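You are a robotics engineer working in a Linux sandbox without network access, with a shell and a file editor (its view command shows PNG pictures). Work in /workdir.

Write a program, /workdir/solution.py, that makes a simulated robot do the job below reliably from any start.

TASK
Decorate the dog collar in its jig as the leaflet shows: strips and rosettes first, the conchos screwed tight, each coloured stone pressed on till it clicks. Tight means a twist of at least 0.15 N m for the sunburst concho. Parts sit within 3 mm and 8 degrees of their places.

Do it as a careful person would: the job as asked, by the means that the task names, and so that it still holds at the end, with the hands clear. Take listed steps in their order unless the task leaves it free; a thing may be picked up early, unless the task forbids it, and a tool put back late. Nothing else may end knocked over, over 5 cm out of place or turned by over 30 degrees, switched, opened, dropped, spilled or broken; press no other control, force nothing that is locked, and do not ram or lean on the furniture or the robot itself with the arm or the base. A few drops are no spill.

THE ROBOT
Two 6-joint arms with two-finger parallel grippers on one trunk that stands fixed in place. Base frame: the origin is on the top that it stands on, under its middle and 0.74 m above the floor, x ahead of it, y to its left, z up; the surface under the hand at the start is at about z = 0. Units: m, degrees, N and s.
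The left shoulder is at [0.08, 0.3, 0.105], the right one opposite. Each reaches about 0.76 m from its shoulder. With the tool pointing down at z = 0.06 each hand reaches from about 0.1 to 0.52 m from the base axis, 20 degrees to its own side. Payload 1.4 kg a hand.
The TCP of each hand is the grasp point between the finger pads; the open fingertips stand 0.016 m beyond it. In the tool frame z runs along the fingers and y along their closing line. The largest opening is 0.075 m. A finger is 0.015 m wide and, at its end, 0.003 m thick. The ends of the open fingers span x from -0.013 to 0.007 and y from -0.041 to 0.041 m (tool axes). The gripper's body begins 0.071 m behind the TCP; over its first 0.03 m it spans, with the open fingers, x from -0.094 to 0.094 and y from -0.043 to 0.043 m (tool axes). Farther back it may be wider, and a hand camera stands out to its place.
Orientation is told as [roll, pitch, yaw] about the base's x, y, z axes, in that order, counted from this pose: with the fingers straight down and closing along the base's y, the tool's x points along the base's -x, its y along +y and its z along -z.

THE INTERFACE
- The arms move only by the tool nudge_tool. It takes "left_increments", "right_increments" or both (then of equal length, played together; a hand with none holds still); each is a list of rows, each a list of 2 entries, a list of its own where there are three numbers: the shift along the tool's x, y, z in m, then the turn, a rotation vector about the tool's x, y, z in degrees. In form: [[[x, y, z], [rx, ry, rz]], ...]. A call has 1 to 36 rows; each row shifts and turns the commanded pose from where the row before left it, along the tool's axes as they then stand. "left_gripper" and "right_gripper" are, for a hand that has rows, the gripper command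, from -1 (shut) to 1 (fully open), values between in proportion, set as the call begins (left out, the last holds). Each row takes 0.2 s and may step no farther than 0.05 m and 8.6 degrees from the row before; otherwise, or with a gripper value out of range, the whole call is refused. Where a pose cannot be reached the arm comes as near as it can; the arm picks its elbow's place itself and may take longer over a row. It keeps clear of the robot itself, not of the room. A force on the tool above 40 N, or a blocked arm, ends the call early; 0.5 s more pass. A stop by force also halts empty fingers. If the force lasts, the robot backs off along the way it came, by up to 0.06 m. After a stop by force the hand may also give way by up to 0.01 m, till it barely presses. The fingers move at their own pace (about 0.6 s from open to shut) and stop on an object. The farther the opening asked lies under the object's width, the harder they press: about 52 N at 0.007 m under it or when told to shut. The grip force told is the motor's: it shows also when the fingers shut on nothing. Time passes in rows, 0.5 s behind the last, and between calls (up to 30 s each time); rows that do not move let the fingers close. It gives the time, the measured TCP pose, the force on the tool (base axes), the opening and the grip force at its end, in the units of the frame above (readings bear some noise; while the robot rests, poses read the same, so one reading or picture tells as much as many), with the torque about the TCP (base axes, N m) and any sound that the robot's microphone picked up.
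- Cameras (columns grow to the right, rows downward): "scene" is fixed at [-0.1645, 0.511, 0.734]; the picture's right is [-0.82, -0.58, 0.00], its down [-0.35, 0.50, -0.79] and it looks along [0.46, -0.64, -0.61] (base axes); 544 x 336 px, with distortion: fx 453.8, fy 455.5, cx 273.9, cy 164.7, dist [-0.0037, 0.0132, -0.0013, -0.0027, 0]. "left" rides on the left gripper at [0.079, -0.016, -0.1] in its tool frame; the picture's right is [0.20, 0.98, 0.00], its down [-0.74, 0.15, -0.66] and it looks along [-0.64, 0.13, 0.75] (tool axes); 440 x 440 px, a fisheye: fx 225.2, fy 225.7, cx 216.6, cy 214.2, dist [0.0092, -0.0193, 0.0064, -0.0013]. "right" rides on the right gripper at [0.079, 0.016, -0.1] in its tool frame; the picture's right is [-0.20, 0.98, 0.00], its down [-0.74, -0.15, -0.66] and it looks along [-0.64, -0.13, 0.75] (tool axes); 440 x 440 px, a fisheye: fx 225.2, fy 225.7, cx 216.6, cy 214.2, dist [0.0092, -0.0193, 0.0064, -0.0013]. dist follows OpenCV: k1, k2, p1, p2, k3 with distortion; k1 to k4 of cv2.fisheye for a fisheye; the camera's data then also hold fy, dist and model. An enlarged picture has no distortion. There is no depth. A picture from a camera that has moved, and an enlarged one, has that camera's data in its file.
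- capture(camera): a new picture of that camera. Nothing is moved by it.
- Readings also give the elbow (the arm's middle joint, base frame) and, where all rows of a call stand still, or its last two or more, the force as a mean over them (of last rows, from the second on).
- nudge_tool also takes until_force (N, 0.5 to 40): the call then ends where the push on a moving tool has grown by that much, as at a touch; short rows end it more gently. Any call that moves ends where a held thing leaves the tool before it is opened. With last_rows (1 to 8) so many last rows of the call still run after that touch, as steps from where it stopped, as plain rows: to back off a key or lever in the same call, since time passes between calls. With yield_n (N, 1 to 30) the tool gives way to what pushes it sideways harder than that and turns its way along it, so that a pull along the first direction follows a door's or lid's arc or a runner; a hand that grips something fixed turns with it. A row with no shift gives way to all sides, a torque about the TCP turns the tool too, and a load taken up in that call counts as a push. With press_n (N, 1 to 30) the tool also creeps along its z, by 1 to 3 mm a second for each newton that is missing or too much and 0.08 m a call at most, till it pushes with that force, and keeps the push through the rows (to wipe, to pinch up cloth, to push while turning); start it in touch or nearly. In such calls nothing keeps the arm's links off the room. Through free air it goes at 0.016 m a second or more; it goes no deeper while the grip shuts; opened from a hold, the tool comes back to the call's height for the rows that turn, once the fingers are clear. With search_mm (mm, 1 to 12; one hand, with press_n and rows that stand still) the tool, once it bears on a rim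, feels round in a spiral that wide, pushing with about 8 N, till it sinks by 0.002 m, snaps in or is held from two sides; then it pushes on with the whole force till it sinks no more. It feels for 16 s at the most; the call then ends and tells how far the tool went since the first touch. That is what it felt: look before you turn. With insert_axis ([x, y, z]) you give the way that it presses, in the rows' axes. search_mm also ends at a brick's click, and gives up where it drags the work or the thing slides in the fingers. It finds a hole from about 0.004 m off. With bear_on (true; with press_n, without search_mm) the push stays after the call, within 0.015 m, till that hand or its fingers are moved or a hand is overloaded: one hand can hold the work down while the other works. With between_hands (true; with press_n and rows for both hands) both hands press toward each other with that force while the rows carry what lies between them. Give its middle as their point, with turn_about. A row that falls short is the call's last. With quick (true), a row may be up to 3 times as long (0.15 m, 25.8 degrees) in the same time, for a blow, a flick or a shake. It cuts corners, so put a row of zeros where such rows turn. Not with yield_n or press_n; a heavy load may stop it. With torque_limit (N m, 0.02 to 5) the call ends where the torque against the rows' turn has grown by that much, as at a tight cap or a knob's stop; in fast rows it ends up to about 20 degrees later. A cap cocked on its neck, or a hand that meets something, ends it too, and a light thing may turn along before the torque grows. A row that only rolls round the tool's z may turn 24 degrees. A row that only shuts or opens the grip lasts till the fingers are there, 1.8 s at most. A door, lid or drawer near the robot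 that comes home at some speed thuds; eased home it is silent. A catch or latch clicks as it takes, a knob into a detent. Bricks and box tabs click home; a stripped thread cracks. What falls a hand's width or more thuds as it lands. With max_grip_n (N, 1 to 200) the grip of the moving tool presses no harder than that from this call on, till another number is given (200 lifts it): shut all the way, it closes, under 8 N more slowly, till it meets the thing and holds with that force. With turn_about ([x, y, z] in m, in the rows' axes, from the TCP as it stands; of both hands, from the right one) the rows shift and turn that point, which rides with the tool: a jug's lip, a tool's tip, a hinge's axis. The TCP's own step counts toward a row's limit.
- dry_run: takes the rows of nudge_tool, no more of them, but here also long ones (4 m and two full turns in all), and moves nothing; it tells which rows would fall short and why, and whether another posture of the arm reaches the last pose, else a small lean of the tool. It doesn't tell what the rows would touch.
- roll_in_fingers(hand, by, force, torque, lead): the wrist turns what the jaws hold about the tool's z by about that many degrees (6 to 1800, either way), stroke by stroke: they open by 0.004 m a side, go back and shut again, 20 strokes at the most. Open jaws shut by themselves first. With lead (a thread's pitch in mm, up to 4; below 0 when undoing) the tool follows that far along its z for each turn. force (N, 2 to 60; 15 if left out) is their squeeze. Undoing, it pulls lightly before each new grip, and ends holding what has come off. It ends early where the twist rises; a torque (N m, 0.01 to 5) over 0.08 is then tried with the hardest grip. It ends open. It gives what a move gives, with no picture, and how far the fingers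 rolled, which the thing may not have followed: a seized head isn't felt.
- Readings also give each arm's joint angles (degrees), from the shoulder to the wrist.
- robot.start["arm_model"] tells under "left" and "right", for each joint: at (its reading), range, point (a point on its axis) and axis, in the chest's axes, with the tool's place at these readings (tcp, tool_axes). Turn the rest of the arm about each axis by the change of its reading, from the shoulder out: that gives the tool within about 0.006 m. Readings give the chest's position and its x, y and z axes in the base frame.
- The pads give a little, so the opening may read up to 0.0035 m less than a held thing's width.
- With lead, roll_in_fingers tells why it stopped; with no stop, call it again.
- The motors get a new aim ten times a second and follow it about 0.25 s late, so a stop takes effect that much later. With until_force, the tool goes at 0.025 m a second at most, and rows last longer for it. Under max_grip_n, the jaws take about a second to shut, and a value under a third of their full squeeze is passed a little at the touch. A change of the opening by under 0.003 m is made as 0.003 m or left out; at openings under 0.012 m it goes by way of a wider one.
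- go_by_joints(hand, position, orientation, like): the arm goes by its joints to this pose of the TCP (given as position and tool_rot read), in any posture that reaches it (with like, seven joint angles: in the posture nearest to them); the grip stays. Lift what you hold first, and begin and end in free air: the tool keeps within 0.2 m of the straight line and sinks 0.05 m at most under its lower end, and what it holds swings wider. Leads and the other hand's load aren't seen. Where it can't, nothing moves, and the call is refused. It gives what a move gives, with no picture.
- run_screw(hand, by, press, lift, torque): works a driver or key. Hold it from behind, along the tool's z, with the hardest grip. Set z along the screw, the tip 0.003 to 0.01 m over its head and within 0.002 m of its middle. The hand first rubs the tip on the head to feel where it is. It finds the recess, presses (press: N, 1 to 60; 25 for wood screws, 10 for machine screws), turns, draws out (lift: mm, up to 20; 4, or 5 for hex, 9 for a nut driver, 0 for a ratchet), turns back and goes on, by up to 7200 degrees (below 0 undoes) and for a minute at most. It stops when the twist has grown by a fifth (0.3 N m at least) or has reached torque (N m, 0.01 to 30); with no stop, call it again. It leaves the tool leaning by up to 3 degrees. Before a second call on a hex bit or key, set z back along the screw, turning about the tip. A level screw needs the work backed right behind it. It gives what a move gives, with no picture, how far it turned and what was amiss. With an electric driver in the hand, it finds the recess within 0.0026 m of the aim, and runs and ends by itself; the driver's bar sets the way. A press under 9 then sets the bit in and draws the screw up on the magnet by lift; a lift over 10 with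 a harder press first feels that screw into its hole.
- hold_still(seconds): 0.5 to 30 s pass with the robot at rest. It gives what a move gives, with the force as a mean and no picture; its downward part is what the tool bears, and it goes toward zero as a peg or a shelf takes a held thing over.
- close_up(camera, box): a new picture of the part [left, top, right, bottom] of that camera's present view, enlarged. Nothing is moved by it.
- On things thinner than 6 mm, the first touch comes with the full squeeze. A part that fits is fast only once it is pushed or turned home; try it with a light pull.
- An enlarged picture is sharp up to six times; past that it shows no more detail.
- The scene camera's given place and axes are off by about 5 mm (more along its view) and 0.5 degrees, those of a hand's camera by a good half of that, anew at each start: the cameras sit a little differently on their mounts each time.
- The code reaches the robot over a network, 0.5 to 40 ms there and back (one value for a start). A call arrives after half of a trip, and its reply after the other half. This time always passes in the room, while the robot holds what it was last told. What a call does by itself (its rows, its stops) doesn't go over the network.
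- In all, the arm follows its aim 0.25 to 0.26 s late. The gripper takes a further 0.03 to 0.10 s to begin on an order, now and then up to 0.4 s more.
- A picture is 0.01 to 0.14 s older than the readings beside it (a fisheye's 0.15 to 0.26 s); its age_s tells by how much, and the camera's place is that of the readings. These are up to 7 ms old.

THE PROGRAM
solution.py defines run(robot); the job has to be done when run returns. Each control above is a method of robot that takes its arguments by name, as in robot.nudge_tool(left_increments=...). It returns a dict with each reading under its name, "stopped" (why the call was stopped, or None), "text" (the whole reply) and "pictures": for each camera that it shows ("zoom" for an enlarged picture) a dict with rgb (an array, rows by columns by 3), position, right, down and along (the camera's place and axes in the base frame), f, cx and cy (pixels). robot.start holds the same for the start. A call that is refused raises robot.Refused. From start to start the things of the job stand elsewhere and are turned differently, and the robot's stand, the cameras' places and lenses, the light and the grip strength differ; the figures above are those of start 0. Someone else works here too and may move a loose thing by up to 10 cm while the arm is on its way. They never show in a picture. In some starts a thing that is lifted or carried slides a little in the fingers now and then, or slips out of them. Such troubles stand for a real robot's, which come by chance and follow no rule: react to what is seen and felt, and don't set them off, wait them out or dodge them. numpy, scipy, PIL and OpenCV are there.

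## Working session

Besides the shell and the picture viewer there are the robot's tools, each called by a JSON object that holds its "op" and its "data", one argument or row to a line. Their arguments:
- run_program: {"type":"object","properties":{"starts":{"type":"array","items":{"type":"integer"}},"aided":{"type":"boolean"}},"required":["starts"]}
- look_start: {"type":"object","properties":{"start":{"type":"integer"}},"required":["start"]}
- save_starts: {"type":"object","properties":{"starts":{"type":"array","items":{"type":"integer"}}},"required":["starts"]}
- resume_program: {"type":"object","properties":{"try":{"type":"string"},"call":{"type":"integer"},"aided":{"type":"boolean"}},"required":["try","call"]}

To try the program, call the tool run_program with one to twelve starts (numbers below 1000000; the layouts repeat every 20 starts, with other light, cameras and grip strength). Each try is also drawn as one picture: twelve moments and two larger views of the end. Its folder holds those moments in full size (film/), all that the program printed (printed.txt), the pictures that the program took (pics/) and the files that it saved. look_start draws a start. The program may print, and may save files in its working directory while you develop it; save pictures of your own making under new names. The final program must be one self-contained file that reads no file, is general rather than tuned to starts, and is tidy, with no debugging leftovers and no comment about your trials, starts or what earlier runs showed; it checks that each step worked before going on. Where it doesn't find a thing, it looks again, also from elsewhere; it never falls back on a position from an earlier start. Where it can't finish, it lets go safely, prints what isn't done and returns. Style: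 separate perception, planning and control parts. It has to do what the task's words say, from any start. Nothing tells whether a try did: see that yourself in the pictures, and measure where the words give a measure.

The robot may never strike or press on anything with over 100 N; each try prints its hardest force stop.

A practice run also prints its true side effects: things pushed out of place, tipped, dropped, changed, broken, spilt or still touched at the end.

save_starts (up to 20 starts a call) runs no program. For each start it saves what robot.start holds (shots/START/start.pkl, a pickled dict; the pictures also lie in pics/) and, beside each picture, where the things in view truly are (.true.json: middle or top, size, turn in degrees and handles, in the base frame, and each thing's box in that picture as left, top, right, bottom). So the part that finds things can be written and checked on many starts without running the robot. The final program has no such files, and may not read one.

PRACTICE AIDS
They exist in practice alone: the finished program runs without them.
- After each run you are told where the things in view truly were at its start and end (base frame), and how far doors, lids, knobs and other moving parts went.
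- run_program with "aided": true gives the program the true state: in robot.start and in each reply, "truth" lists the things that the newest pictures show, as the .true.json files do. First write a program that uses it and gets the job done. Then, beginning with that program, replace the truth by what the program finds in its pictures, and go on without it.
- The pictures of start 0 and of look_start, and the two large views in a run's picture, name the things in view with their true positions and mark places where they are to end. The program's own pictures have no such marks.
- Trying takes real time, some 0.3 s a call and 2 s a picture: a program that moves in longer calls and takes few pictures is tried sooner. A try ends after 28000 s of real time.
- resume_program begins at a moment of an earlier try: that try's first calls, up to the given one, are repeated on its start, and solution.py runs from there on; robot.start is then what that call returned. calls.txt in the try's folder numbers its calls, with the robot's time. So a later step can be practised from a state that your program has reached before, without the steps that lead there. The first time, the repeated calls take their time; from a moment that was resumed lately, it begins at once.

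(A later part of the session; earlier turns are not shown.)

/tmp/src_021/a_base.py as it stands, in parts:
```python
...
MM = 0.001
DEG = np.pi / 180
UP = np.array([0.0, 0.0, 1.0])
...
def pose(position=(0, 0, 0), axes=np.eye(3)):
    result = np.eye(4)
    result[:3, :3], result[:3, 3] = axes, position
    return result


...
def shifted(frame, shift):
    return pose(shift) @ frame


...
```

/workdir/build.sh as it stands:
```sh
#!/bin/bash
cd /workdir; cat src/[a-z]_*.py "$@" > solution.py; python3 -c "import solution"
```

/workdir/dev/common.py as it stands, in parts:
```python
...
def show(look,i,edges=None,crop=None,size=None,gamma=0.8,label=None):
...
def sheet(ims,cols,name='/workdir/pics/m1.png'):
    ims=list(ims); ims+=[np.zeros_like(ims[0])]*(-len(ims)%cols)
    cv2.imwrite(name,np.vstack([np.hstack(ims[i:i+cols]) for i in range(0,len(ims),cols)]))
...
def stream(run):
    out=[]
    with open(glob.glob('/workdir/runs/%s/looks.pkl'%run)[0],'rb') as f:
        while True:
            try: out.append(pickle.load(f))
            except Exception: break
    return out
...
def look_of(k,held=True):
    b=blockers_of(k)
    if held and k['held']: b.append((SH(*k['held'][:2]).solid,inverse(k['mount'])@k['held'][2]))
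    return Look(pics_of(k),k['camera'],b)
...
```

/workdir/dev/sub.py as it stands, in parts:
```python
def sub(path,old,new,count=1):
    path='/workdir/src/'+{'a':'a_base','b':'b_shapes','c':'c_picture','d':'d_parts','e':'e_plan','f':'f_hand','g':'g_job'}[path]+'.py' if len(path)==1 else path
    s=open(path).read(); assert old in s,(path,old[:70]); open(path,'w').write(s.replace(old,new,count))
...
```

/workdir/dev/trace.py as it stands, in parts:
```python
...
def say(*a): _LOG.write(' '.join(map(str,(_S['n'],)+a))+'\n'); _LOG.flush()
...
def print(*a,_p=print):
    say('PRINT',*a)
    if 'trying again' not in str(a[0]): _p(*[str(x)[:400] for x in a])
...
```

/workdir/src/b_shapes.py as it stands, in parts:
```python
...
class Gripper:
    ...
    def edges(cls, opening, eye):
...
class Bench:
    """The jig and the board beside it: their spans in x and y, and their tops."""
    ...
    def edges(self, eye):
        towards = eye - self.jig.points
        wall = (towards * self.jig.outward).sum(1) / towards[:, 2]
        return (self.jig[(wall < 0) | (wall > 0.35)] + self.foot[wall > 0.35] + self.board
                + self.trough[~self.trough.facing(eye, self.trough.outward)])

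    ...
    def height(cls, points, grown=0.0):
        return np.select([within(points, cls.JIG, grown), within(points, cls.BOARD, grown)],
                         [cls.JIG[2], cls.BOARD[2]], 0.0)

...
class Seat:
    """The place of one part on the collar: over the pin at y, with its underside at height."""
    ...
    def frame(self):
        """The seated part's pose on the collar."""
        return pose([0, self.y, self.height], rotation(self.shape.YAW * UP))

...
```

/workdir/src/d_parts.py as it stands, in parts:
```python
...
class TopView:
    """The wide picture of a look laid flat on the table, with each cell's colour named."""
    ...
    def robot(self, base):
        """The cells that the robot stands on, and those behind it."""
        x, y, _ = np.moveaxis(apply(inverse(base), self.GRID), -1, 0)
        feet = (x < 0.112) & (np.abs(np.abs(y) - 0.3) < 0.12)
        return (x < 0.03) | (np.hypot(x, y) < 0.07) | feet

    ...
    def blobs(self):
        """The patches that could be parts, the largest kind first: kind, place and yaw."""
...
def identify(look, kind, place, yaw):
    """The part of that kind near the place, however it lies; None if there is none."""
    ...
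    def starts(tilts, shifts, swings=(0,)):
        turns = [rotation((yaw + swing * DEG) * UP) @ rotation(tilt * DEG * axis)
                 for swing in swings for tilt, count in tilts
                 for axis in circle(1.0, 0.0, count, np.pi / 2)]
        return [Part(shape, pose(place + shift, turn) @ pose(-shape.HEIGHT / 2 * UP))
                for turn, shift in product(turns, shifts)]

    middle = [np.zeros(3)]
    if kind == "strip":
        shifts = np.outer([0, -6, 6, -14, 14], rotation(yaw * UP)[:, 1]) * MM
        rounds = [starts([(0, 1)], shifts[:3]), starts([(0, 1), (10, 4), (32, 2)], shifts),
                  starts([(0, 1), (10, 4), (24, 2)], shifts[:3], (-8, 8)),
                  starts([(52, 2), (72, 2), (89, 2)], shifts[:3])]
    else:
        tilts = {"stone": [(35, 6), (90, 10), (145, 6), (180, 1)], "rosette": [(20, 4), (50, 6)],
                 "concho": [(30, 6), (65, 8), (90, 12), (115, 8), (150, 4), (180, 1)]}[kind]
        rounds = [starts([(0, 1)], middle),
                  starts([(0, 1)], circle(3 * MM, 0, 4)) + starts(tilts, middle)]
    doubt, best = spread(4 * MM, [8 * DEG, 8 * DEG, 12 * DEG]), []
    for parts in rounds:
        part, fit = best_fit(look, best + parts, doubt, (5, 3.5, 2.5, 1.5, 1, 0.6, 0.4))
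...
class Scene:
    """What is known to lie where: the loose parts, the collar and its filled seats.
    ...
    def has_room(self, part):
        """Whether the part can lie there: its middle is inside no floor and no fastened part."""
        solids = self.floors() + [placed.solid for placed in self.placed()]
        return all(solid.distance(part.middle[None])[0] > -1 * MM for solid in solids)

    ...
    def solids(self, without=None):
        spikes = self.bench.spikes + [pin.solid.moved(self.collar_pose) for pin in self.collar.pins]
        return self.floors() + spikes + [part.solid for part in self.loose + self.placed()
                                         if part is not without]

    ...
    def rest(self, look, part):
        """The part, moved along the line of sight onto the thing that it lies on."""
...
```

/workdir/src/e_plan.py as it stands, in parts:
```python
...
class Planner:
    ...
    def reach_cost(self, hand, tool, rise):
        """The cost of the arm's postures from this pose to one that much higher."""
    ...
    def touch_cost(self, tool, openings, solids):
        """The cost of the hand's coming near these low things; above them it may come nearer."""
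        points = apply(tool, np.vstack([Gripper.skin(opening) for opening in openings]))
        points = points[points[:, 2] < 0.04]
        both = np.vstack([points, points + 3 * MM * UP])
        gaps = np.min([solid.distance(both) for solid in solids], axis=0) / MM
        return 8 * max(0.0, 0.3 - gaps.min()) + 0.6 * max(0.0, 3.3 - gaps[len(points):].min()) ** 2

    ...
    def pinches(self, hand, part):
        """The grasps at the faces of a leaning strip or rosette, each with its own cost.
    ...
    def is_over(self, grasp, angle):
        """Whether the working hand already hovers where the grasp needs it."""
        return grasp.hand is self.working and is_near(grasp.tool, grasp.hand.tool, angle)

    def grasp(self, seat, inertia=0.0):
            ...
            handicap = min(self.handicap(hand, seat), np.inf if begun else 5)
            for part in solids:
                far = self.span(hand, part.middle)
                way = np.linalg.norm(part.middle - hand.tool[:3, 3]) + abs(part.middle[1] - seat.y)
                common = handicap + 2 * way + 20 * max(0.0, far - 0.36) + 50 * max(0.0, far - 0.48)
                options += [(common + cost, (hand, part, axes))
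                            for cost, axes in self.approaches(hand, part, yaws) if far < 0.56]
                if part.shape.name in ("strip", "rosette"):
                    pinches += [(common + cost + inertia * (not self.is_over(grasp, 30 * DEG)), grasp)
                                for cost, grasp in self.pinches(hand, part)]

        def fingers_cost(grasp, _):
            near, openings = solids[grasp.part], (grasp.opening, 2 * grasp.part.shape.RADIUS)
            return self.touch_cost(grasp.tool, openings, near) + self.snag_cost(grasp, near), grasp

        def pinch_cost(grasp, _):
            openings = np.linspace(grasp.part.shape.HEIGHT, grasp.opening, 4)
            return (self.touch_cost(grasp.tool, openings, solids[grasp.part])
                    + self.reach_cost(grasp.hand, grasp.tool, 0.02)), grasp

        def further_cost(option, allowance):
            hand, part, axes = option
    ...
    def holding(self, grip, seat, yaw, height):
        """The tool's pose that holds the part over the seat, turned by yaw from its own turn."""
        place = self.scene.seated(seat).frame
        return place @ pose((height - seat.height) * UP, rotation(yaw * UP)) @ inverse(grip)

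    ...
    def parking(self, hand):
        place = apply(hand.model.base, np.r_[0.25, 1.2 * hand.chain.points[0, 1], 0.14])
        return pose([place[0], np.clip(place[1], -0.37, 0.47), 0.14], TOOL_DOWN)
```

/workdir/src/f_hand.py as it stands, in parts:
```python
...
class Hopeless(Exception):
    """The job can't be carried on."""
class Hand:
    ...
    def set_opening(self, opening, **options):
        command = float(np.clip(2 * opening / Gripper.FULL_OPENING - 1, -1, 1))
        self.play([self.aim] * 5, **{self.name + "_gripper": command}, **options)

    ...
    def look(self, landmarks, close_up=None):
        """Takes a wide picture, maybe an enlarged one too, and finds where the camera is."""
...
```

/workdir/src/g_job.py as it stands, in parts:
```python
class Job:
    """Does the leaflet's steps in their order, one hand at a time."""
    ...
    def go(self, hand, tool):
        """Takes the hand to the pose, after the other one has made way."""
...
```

```bash
cd /workdir && sed -n 140,196p src/e_plan.py; cat dev/common.py dev/sub.py dev/p4.py
```

```text
        wide, shut = (apply(low, Gripper.skin(opening))
                      for opening in (grasp.opening, 2 * grasp.part.shape.RADIUS))
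        return 8 * any(solid.distance(shut).min() < 0 < solid.distance(wide).min()
                       for solid in solids)

    def handicap(self, hand, seat):
        """The cost of this hand's working at the seat: of a long reach and of short strokes."""
        cost = 20 * max(0.0, self.span(hand, seat.frame[:3, 3]) - 0.40)
        if seat.shape.name == "concho":
            first, last = self.sweep(hand, self.usual_grip(seat.shape), seat) or (0.0, 0.0)
            cost += 4 * max(0.0, 150 * DEG / max(first - last, 15 * DEG) - 1)
        return cost

    def sight_cost(self, hand, tool, part, solids):
        """The cost of the camera's seeing the part from too low, or behind other things."""
        eye = apply(tool, hand.model.mount[:3, 3])
        low = max(0.0, angle_between(eye - part.middle, UP) - 68 * DEG) / (4 * DEG)
        points = part.middle + circle(0.7 * part.shape.RADIUS, 2 * MM, 8)
        hidden = [solid.hides(eye, points, 0.0) for solid in solids if solid.top > points[0, 2]]
        return low ** 2 + (25 * np.any(hidden, axis=0).mean() ** 2 if hidden else 0.0)

    def solids_near(self, point, without=None):
        return [solid for solid in self.scene.solids(without)
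                if solid.distance(point[None])[0] < 0.15]

    # ---- grasps

    def grip_for(self, shape, axes, depth, offset=0.0, along=0.0):
        """The pose in the tool's frame of a part whose axes there are given."""
        lower_edge = max(0.0, shape.RADIUS * abs(axes[1, 2]) - shape.WAIST + 1.5 * MM)
        point = np.array([offset, 0, Gripper.TIP - depth * MM - lower_edge])
        return pose(point, axes) @ pose([0, -along, -shape.WAIST])

    def usual_grip(self, shape):
        turn = rotation(np.pi / 2 * UP) if shape.name == "strip" else np.eye(3)
        return self.grip_for(shape, TOOL_DOWN @ turn, self.DEPTHS[shape.name][0])

    def approaches(self, hand, part, seat_yaws):
        """The tool's orientations that grip the part by its wall, each with its own cost.

        The hand can be at the part's seat with these yaws; the less it has to turn, the better.
        """
        axis, strip = part.frame[:3, 2], part.shape.name == "strip"
        across = part.frame[:3, 0] if strip else np.cross(UP, axis)
        misses = self.scene.misses(part)
        first = np.arctan2(-across[0], across[1]) if strip or np.linalg.norm(across) > 0.1 else 0.0
        for yaw in wrapped(first + np.arange(0, 360, 180 if strip else 15) * DEG):
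            aligned = np.arctan2(axis @ rotation(yaw * UP)[:, 0], axis[2])
            turn = (min(np.abs(wrapped(seat_yaws - yaw)), default=0.0)
                    + 0.3 * abs(wrapped(yaw - tool_yaw(hand.tool))))
            rolls = (0, -0.1, 0.1) + (-0.25, 0.25, -0.4, 0.4) * strip
            for pitch, roll in product([*self.PITCHES, np.clip(aligned, -0.7, 0.7)], rolls):
                axes = tool_axes(yaw, pitch, roll)
                skew, tilt = abs(axes[:, 1] @ axis), abs(wrapped(aligned - pitch))
                if skew > (0.4 if strip else 0.2):
                    continue
                cost = (0.5 * (pitch / (20 * DEG)) ** 2 + 100 * skew ** 2 + 5 * abs(roll)
import sys,pickle,time,glob
exec(''.join(open(f).read() for f in sorted(glob.glob('/workdir/src/[a-z]_*.py'))))
from scipy.optimize import least_squares
np.set_printoptions(suppress=True,linewidth=200,precision=2)
_best_fit,_cheapest,_fit_edges,_find_held=best_fit,cheapest,fit_edges,find_held; _FITS=[]
def best_fit(*a):
    r=_best_fit(*a); identify.fit=Scene.find_on_fit=r[1]; _FITS.append(r); del _FITS[:-3]; return r
def cheapest(*a):
    r=_cheapest(*a); Planner.last_cost=r[0]; return r
def fit_edges(*a):
    r=fit_mount.fit=_fit_edges(*a); return r
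def find_held(look,held):
    _FITS.clear(); r=_find_held(look,held); find_held.info=[]
    for name,(p,f) in zip(('firm','slid'),_FITS): find_held.info+=[name,f.support,twist_of(p.frame@inverse(held.frame),held.middle)]
    return r
U=np.array([MM]*3+[DEG]*3)
def mkpic(d):
    p=Picture.__new__(Picture); p.__dict__.update(d); p.rgb=np.asarray(p.rgb,np.float32); return p
def mklook(k):
    return Look([mkpic(d) for d in k['look']['pictures']],k['look']['camera'],[(s,inverse(k['mount'])) for s in Gripper.fingers(k['opening'])+[Gripper.BODY]])
def notes(pattern,name='look'):
    out=[]
    for d in sorted(glob.glob('/workdir/runs/'+pattern)):
        try: log=pickle.load(open(d+'/log.pkl','rb'))
        except FileNotFoundError: continue
        for n,k,r in log:
            if n=='note' and k==name: r['dir']=d.split('/')[-1]; out.append(r)
    return out
def show(look,i,edges=None,crop=None,size=None,gamma=0.8,label=None):
    p=look.pictures[i]; im=(255*(np.clip(p.rgb[:,:,::-1],0,255)/255)**gamma).astype(np.uint8); o=np.zeros(2)
    if crop is not None:
        c=p.project(look.local(crop[0])); r=crop[1]*p.focal[0]/np.linalg.norm(crop[0]-look.eye); o=np.round(c-r); n=int(2*r)
        im=cv2.warpAffine(im,np.array([[1,0,-o[0]],[0,1,-o[1]]]),(n,n))
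    s=(size or im.shape[1])/im.shape[1]; im=cv2.resize(im,None,fx=s,fy=s,interpolation=cv2.INTER_CUBIC if s>1 else cv2.INTER_AREA)
    if size: im=cv2.resize(im,(size,size))
    if edges is not None:
        e=edges[~look.hidden(edges.points)]
        for u in p.project(look.local(e.points)):
            u=(u-o+.5)*s-.5
            if abs(u).max()<3000: cv2.circle(im,tuple(np.round(u*8).astype(int)),6,(0,255,0),-1,cv2.LINE_AA,3)
    if label: cv2.putText(im,label,(2,12),0,0.4,(0,255,255),1)
    return im
def sheet(ims,cols,name='/workdir/pics/m1.png'):
    ims=list(ims); ims+=[np.zeros_like(ims[0])]*(-len(ims)%cols)
    cv2.imwrite(name,np.vstack([np.hstack(ims[i:i+cols]) for i in range(0,len(ims),cols)]))
def measure_idx(look,edges,reach,pivot):
    """dev version: returns index, pulls, offsets, steepness"""
    idx=np.arange(len(edges)); keep=~look.hidden(edges.points,0.7*MM); out=[]
    for picture in sorted(look.pictures,key=lambda p:-p.focal[0]):
        shown=keep&picture.shows(picture.project(look.local(edges.points))); keep&=~shown
        if not shown.any(): continue
        r=Look([picture],look.camera).measure(edges[shown],reach,pivot); out.append(np.c_[r,idx[shown]])
    return np.vstack(out) if out else np.zeros((0,10))
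def bundle(items,make,v0,sd,reaches,names=None):
    """items: dict(look, frame, cov, pivot); make(v,item)->shape with edges(eye); frames get refined"""
    v=np.array(v0,float); sd=np.array(sd,float)
    for it in items: it['tw']=np.zeros(6)
    for reach in reaches:
        H=np.diag(sd**-2.); g=-(v-v0)/sd**2; keep=[]; allr=[]; cache={}
        def shapes(it):
            key=it.get('key')
            if key not in cache: cache[key]=[make(v,it)]+[make(v+1e-3*np.eye(len(v))[j],it) for j in range(len(v))]
            return cache[key]
        for it in items:
            l=it['look']; F=motion(it['tw'],it['pivot'])@it['frame']; eye=apply(inverse(F),l.eye); S=shapes(it); e=S[0].edges(eye); ew=e.moved(F)
            r=measure_idx(l,ew,reach*MM,it['pivot']); it['n']=len(r); r=r[r[:,7]>2.5]; i=r[:,9].astype(int); D=[]
            for s in S[1:]:
                e2=s.edges(eye); D.append((((e2.points-e.points)@F[:3,:3].T)[i]*r[:,:3]).sum(1)/1e-3 if len(e2)==len(e) else np.zeros(len(i)))
            A=r[:,:6]; B=np.clip(np.array(D).T,-40,40); y=r[:,6]; nz=np.maximum(0.5,r[:,8]/4); Pi=np.linalg.inv(it['cov']); st=np.zeros(6)
            for soft in (3,2,1,1):
                w=np.minimum(1,r[:,7]/6)/nz**2/(1+((y-A@st)/(soft*nz))**2); Haa=A.T@(A*w[:,None])+Pi; ga=A.T@(w*y)-Pi@it['tw']; st=np.linalg.solve(Haa,ga)
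            Hab=A.T@(B*w[:,None]); X=np.linalg.solve(Haa,Hab); H+=B.T@(B*w[:,None])-Hab.T@X; g+=B.T@(w*y)-Hab.T@st; keep.append((st,X)); allr.append(y-A@st)
            it['support']=(abs(y-A@st)<0.8).sum()/max(it['n'],1); it['res']=(i,y-A@st,e)
        dv=np.linalg.solve(H,g); v+=dv
        for it,(st,X) in zip(items,keep): it['tw']=it['tw']+st-X@dv
    for it in items: it['fitted']=motion(it['tw'],it['pivot'])@it['frame']
    print('median res',np.median(abs(np.concatenate(allr))).round(3),'support',np.array([it['support'] for it in items]))
    print(' '.join('%s=%.2f(%.2f)'%t for t in zip(names or range(len(v)),v,np.sqrt(np.diag(np.linalg.inv(H))))))
    make(v,items[0]); return v
def stream(run):
    out=[]
    with open(glob.glob('/workdir/runs/%s/looks.pkl'%run)[0],'rb') as f:
        while True:
            try: out.append(pickle.load(f))
            except Exception: break
    return out
def SH(name,colour): return {'strip':Strip,'concho':Concho,'rosette':Rosette,'stone':Stone}[name](colour)
def pics_of(k): return [mkpic(dict(d,rgb=cv2.imdecode(d['rgb'],1))) for d in k['pics']]
def blockers_of(k): return [(s,inverse(k['mount'])) for s in Gripper.fingers(k['opening'])+[Gripper.BODY]]
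def look_of(k,held=True):
    b=blockers_of(k)
    if held and k['held']: b.append((SH(*k['held'][:2]).solid,inverse(k['mount'])@k['held'][2]))
    return Look(pics_of(k),k['camera'],b)
def hand_look(k): return Look(pics_of(k),k['mount'],blockers_of(k))
def show2(look,i,edges,pivot,crop,size,reach=0.2*MM,label=None):
    """edges that match in green, the others in red"""
    p=look.pictures[i]; im=show(look,i,None,crop,size,0.6,label)
    c=p.project(look.local(crop[0])); r=crop[1]*p.focal[0]/np.linalg.norm(crop[0]-look.eye); o=np.round(c-r); s=size/int(2*r)
    m=measure_idx(look,edges,reach,pivot)
    for row in m:
        u=(p.project(look.local(edges.points[int(row[9])]))-o+.5)*s-.5; ok=abs(row[6])<0.9 and row[7]>3
        if abs(u).max()<3000: cv2.circle(im,tuple(np.round(u*8).astype(int)),9,(0,255,0) if ok else (0,0,255),-1,cv2.LINE_AA,3)
    return im
ORG={0:(.19,-.10),1:(.24,.05),2:(.24,-.05),3:(.19,-.15),4:(.24,-.05),5:(.19,-.20),6:(.24,.05),7:(.19,0),8:(.19,-.10),9:(.24,-.15),10:(.19,-.10),11:(.19,0),12:(.24,0),13:(.19,0),14:(.24,-.05),15:(.24,.05),16:(.24,-.15),17:(.24,.05),18:(.24,0),19:(.24,-.15)}
def origin(run): return np.r_[ORG[int(run.split('start')[-1])%20],0]
def runs(p): return [d.split('/')[-1] for d in sorted(glob.glob('/workdir/runs/'+p))]
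def sub(path,old,new,count=1):
    path='/workdir/src/'+{'a':'a_base','b':'b_shapes','c':'c_picture','d':'d_parts','e':'e_plan','f':'f_hand','g':'g_job'}[path]+'.py' if len(path)==1 else path
    s=open(path).read(); assert old in s,(path,old[:70]); open(path,'w').write(s.replace(old,new,count))
def between(path,start,end,new):
    path='/workdir/src/'+{'a':'a_base','b':'b_shapes','c':'c_picture','d':'d_parts','e':'e_plan','f':'f_hand','g':'g_job'}[path]+'.py' if len(path)==1 else path
    s=open(path).read(); a=s.index(start); b=s.index(end,a) if end else len(s); open(path,'w').write(s[:a]+new+s[b:])
from p1 import *
P,S,hands=setup(14); seats=S.seats
seat=seats[1]; S.filled=seats[:1]; others=[p for p in S.loose if p.shape.name not in('strip',)]
def _d(T): return '%s %s'%((T[:3,3]/MM).round(1),np.round(Rotation.from_matrix(T[:3,:3]@TOOL_DOWN).as_euler('ZYX',degrees=True)).astype(int))
for (x,y,z,tilt,sh) in [(2.9,-128,21.0,30,Strip()),(6.3,-128,19.7,24,Strip()),(-6.3,-128,19.7,-24,Strip()),(2.5,-128,27.2,89,Strip()),(45,-50,12,55,Strip()),(47,-50,13,17,Strip()),(52,-50,17,65,Rosette('teal'))]:
    p=Part(sh,pose(np.array([x,y,z])*MM,rotation([0,tilt*DEG,0]))); S.loose=others+[p]; S.missed=[]
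    if sh.name=='rosette': seat=seats[2]; S.filled=seats[:2]; S.loose=[q for q in S.loose if q is p or q.shape.name!='rosette']
    for k in range(2):
        t=time.time(); g=P.grasp(seat); c=P.last_cost; dt=time.time()-t
        h=g.hand; h.held=between_pads(Part(sh,g.grip)); S.loose.remove(p); t=time.time()
        T=P.resting_place(h,seat); S.loose.append(p)
        print((x,tilt),h.name,'faces' if by_faces(g.grip) else 'wall',_d(g.tool),'open %.0f tips %.1f cost %.1f %.0fs'%(g.opening/MM,apply(g.tool,Gripper.skin(g.opening))[:,2].min()/MM,c,dt),'->',T is not None and (_d(T),round(Part(sh,T@h.held.frame).tilt/DEG),round(P.last_cost,1),round(time.time()-t)),flush=True)
        h.held=None; S.missed.append((p,h,g.tool))
```

```bash
cd /workdir/dev && cat > /tmp/e.py <<'E'
from sub import *
sub('e','''                    pinches += [(common + cost + inertia * (not self.is_over(grasp, 30 * DEG)), grasp)
                                for cost, grasp in self.pinches(hand, part)]
''','''                    pinches += [(common + cost, grasp) for cost, grasp in self.pinches(hand, part)]
''')
sub('e','''            return (self.touch_cost(grasp.tool, openings, solids[grasp.part])
                    + self.reach_cost(grasp.hand, grasp.tool, 0.02)), grasp
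''','''            return (self.touch_cost(grasp.tool, openings, solids[grasp.part])
                    + self.reach_cost(grasp.hand, grasp.tool, 0.02)
                    + inertia * (not self.is_over(grasp, 30 * DEG))), grasp
''')
E
PYTHONPATH=. python3 /tmp/e.py; cd ..; awk 'length>100' src/*.py
cat > dev/id2.py <<'E'
from common import *
ks=[k for k in stream('033_start214') if k['n'] in (247,250,260,303,307,344)]
ims=[]
S=Scene(pose([-0.24,0.05,0]))
for k in ks:
    l=look_of(k); 
    print(k['n'],k['tag'],len(l.pictures),l.eye/MM)
    t=time.time(); p=identify(l,'strip',np.array([2,-128,20])*MM,0.0)
    print('  ',p and (p.frame[:3,3]/MM,p.tilt/DEG),round(identify.fit.score,2),round(identify.fit.support,2),round(time.time()-t,1))
    if p:
        q=S.rest(l,p); print('   rest',q.frame[:3,3]/MM,q.tilt/DEG,S.has_room(q))
    ims.append(show(l,len(l.pictures)-1,p and p.edges(l.eye,UP),(np.array([2,-128,20])*MM,0.06),400,label=str(k['n'])))
sheet(ims,3)
E
cd dev && python3 id2.py; sed -n 395,430p ../src/b_shapes.py
```

```text
247 look 2 [  -8.71 -182.96  158.19]
   (array([  7.4 , -93.57,  12.3 ]), 26.17871527194093) 0.42 0.45 3.2
   rest [  6.1  -99.58  22.24] 27.57715189369548 True
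250 enlarge 2 [-74.52 -16.41 244.42]
   None 0.38 0.4 3.8
260 enlarge 2 [ -69.55 -177.56  244.01]
   None 0.4 0.43 3.8
303 enlarge 2 [ -93.66 -201.25  243.43]
   None 0.41 0.43 3.4
307 look 2 [  13.5  -227.87  165.6 ]
   (array([   9.98, -119.44,    9.89]), 35.648651815509474) 0.45 0.48 3.8
   rest [  10.03 -128.56   23.23] 39.53899066089675 True
344 enlarge 2 [-72.43 -17.85 241.44]
   None 0.4 0.43 3.4


class Strip:
    """A black leather strip along y with pointed ends and three holes."""

    name = "strip"
    RADIUS, SIDE, POINT, HEIGHT = 12.86 * MM, 40.8 * MM, 49.15 * MM, 3 * MM
    HOLE, PITCH = 2.96 * MM, 32 * MM
    WAIST, SPAN, PLAY, YAW, period = 1.5 * MM, POINT, 1 * MM, 0.0, np.pi

    def __init__(self, colour="black"):
        self.colour = colour
        half = np.array([[self.RADIUS, -self.SIDE, 0], [self.RADIUS, self.SIDE, 0],
                         [0, self.POINT, 0]])
        corners = np.vstack([half, -half])
        self.bottom = Edges.polygon(corners, DARK, 2 * MM)
        self.top = self.bottom.moved(pose(self.HEIGHT * UP))
        self.solid = Hull(np.vstack([corners, corners + self.HEIGHT * UP]))
        self.holes = [Edges.join([Edges.ring(self.HOLE, z, DARK, 10, True).moved(pose([0, y, 0]))
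                                  for y in (-self.PITCH, 0, self.PITCH)]) for z in (self.HEIGHT, 0)]
        self.stitches = Edges.seams(10.8 * MM, STITCH * np.arange(-9.5, 10), 0.0,
                                    0.39 * MM, 1.49 * MM, 2 * BRIGHT)

    def outline(self, eye):
        return prism_outline(self.top, self.bottom, eye)

    def edges(self, eye, up):
        holes = prism_outline(*self.holes, eye)
        across = np.abs((unit((eye - holes.points) * [1, 1, 0]) * holes.outward).sum(1))
        stitches = self.stitches.moved(pose(self.HEIGHT * (eye[2] > 0) * UP))
        return self.outline(eye) + holes[across > 0.6] + stitches


@dataclass(eq=False)
class Seat:
    """The place of one part on the collar: over the pin at y, with its underside at height."""
```

View /workdir/pics/m1.png

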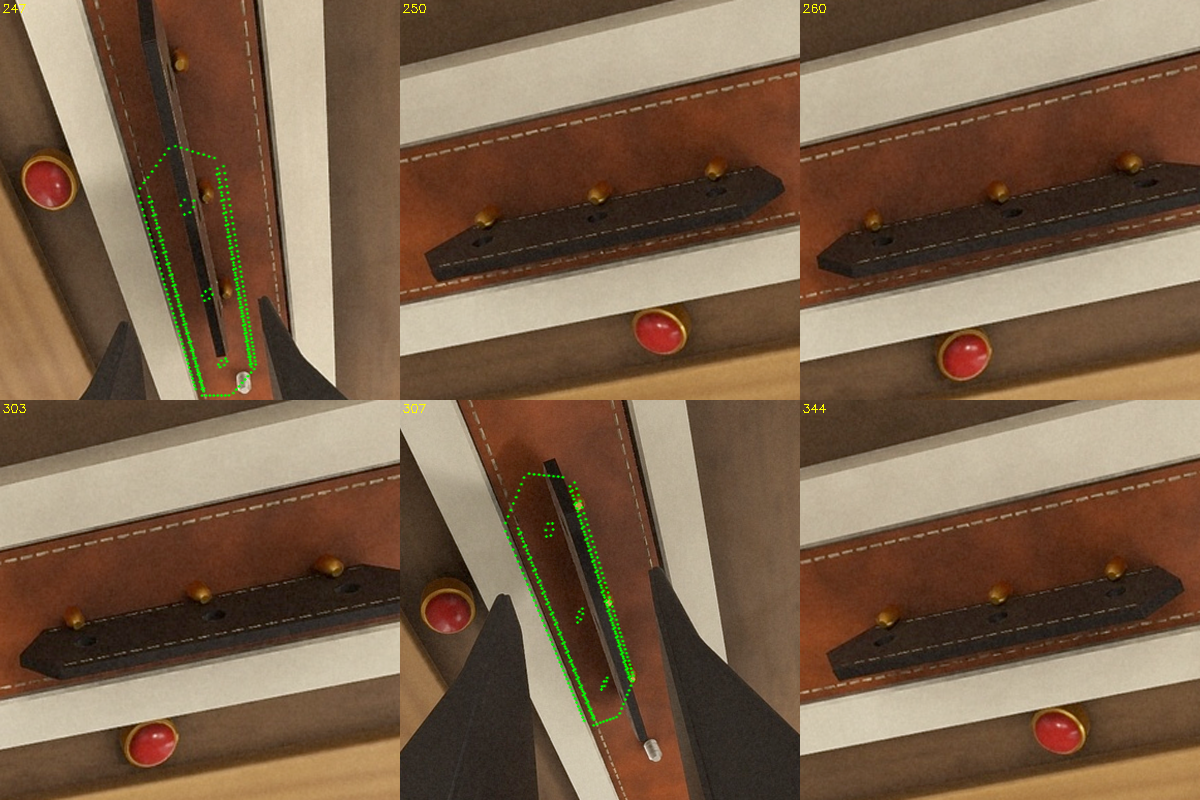

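```bash
cd /workdir/dev && grep -n "def height" -A14 ../src/b_shapes.py; cat > /tmp/e.py <<'E'
from sub import *
sub('d','''        rounds = [starts([(0, 1)], shifts[:3]), starts([(0, 1), (10, 4), (32, 2)], shifts),
''','''        sight = (look.eye - place) / (look.eye - place)[2]
        standing = sight * (Bench.height(place, 0.015) + shape.RADIUS - place[2])
        rounds = [starts([(0, 1)], shifts[:3]), starts([(0, 1), (10, 4), (32, 2)], shifts),
''')
sub('d','starts([(52, 2), (72, 2), (89, 2)], shifts[:3])]','starts([(52, 2), (72, 2), (89, 2)], standing + shifts[:3])]')
E
PYTHONPATH=. python3 /tmp/e.py
cat > id2.py <<'E'
from common import *
ks=[k for k in stream('033_start214') if k['n'] in (247,250,260,303,307,344)]
ims=[]
S=Scene(pose([-0.24,0.05,0]))
for k in ks:
    l=look_of(k); 
    bl=[b for b in TopView(l,S.base).blobs() if np.linalg.norm(b[1][:2]-[0,-.128])<0.04]
    print(k['n'],k['tag'],len(l.pictures),l.eye/MM,[(b[0],b[1]/MM,b[2]/DEG) for b in bl])
    bl=[b for b in bl if b[0]=='strip']
    place,yaw=bl[0][1:] if bl else (np.array([4,-128,28])*MM,0.0)
    t=time.time(); p=identify(l,'strip',place,yaw)
    print('  ',p and (p.frame[:3,3]/MM,p.tilt/DEG),round(identify.fit.score,2),round(identify.fit.support,2),round(time.time()-t,1))
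    if p:
        q=S.rest(l,p); print('   rest',q.frame[:3,3]/MM,q.tilt/DEG,S.has_room(q))
    ims.append(show(l,len(l.pictures)-1,p and p.edges(l.eye,UP),(np.array([2,-128,20])*MM,0.06),400,label=str(k['n'])))
sheet(ims,3)
E
python3 id2.py
```

```text
203:    def height(cls, points, grown=0.0):
204-        return np.select([within(points, cls.JIG, grown), within(points, cls.BOARD, grown)],
205-                         [cls.JIG[2], cls.BOARD[2]], 0.0)
206-
207-    @classmethod
208-    def paint(cls, points):
209-        """The rough colours of the bench seen from above, with the rosettes on their pegs."""
210-        places = [np.linalg.norm(points[..., :2] - peg, axis=-1) < 0.017 for peg in cls.PEGS]
211-        places += [within(points, box) for box in (cls.TROUGH, cls.JIG, cls.BOARD)]
212-        colours = [PALETTE[name] for name in (*cls.PEGS.values(), "leather", "white", "board")]
213-        return np.select([place[..., None] for place in places], np.array(colours),
214-                         np.array(PALETTE["table"])).astype(np.float32)
215-
216-
217-class Pin:
247 look 2 [  -8.71 -182.96  158.19] []
   None 0.34 0.36 3.6
250 enlarge 2 [-74.52 -16.41 244.42] []
   (array([   6.59, -127.7 ,   26.3 ]), 89.81280876702388) 0.68 0.72 3.1
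   rest [   6.16 -127.09   27.46] 89.81116997105164 True
260 enlarge 2 [ -69.55 -177.56  244.01] []
   (array([   3.72, -126.53,   25.43]), 89.65565982250669) 0.7 0.75 3.6
   rest [   3.04 -127.     27.36] 89.5677381741925 True
303 enlarge 2 [ -93.66 -201.25  243.43] [('strip', array([  12.59, -121.51,   12.  ]), np.float64(0.0))]
   (array([   4.13, -126.14,   25.28]), 89.47232190664059) 0.73 0.78 3.4
   rest [   3.2  -126.83   27.32] 89.28413434680041 True
307 look 2 [  13.5  -227.87  165.6 ] []
   (array([  6.72, -67.16,  18.94]), 11.7587855486523) 0.45 0.49 3.6
   rest [  6.72 -67.39  19.12] 11.857319534907983 True
344 enlarge 2 [-72.43 -17.85 241.44] [('strip', array([  10.84, -132.39,   12.  ]), np.float64(10.0))]
   None 0.4 0.43 3.5
```

```bash
cd /workdir/dev && cat > /tmp/e.py <<'E'
from sub import *
sub('d','starts([(52, 2), (72, 2), (89, 2)], standing + shifts[:3])]','starts([(52, 2), (72, 2), (89, 2)], standing + shifts[:3], (-5, 5))]')
E
PYTHONPATH=. python3 /tmp/e.py; python3 id2.py
cat > drop.py <<'E'

# ---- dev: practise the recovery by letting the strips fall near their seats
_thread=Job.thread; _D={'done':set(),'rng':None}
def _thread2(j,seat,yaw):
    if _D['rng'] is None: _D['rng']=np.random.default_rng(int(abs(j.robot.start['left_position'][2]*1e4)*7+abs(j.robot.start['right_position'][1]*1e4)*1013+j.robot.start['pictures']['scene']['rgb'].sum()))
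    r=_D['rng']; k=j.scene.seats.index(seat)
    if k in _D['done'] or seat.shape.name!='strip': return _thread(j,seat,yaw)
    _D['done'].add(k); h=j.hand
    near=r.random()<0.6
    off=np.array([r.choice([-1,1])*r.uniform(4,12),r.uniform(-12,12),0] if near else [r.uniform(12,60),r.uniform(-40,40),0])*MM
    turn=r.uniform(-3,3)*DEG if near else r.uniform(-15,15)*DEG
    T=shifted(j.planner.holding(h.held.frame,seat,yaw+turn,seat.entry+r.uniform(0.012,0.04)),off)
    j.go(h,T); say('DROP',off/MM,turn/DEG); h.set_opening(0.045)
    return _thread(j,seat,yaw)
Job.thread=_thread2
_work_on=Job.work_on
def _work_on2(j,seat):
    if seat.shape.name!='strip': raise Hopeless('strips done')
    return _work_on(j,seat)
Job.work_on=_work_on2
Job.PASSES=12
def _wind(j): j.go(j.hand,j.planner.parking(j.hand))
Job.wind_up=_wind
_ls=leaflet_steps
def leaflet_steps(): return _ls()
Seat.__str__=lambda s:'%s%d'%(s.shape.name[:2],s.y*1000)
E
cd ..; ./build.sh dev/trace.py dev/drop.py; sed -n 430,468p src/b_shapes.py
```

```text
247 look 2 [  -8.71 -182.96  158.19] []
   None 0.36 0.38 3.4
250 enlarge 2 [-74.52 -16.41 244.42] []
   (array([   6.58, -127.7 ,   26.31]), 89.81307085226912) 0.68 0.72 3.6
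   rest [   6.16 -127.09   27.46] 89.81126751118867 True
260 enlarge 2 [ -69.55 -177.56  244.01] []
   (array([   6.72, -126.53,   25.45]), 90.34430197837956) 0.7 0.75 3.0
   rest [   6.04 -127.02   27.38] 90.43269535509744 True
303 enlarge 2 [ -93.66 -201.25  243.43] [('strip', array([  12.59, -121.51,   12.  ]), np.float64(0.0))]
   (array([   4.13, -126.14,   25.28]), 89.47182427072306) 0.73 0.78 4.1
   rest [   3.2  -126.83   27.32] 89.2840646415209 True
307 look 2 [  13.5  -227.87  165.6 ] []
   (array([  6.72, -67.16,  18.94]), 11.7587855486523) 0.45 0.49 3.1
   rest [  6.72 -67.39  19.12] 11.857319534907983 True
344 enlarge 2 [-72.43 -17.85 241.44] [('strip', array([  10.84, -132.39,   12.  ]), np.float64(10.0))]
   (array([   6.52, -127.64,   26.1 ]), 89.91846469820123) 0.69 0.74 2.7
   rest [   6.06 -126.97   27.34] 89.9687700273386 True
    """The place of one part on the collar: over the pin at y, with its underside at height."""

    shape: object
    y: float
    height: float
    base: object = None

    @property
    def frame(self):
        """The seated part's pose on the collar."""
        return pose([0, self.y, self.height], rotation(self.shape.YAW * UP))

    @property
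    def entry(self):
        """The height of the top of the pin or post."""
        return (Collar.POST if self.y in Collar.POSTS else Collar.PIN)[2]

    @property
    def threaded(self):
        """The height at which the part comes to rest on its pin before it is fastened."""
        return self.height + {"concho": 2.8 * MM, "stone": 1.3 * MM}.get(self.shape.name, 0.0)

    def takes(self, shape):
        return (shape.name, shape.colour) == (self.shape.name, self.shape.colour)

    def __str__(self):
        return f"the {self.shape.colour} {self.shape.name} {self.y / MM:+.0f} mm from the middle"


def leaflet_steps():
    """The seats in the leaflet's order: strips, rosettes, conchos, then the stones."""
    upper = Collar.TOP + 2.8 * MM
    strips = {side: Seat(Strip(), side * 0.128, Collar.TOP) for side in (1, -1)}
    rosettes = [Seat(Rosette(colour), y, Collar.TOP)
                for y, colour in zip(Collar.POSTS[::-1], ("teal", "red", "teal"))]
    conchos = [Seat(Concho(), rosette.y, upper, rosette) for rosette in rosettes]
    stones = [Seat(Stone(colour), y, upper, strips[np.sign(y)]) for y, colour
              in zip(Collar.PINS[::-1], ("blue", "red", "white", "white", "red", "blue"))]
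    return [*strips.values(), *rosettes, *conchos, *stones]
```

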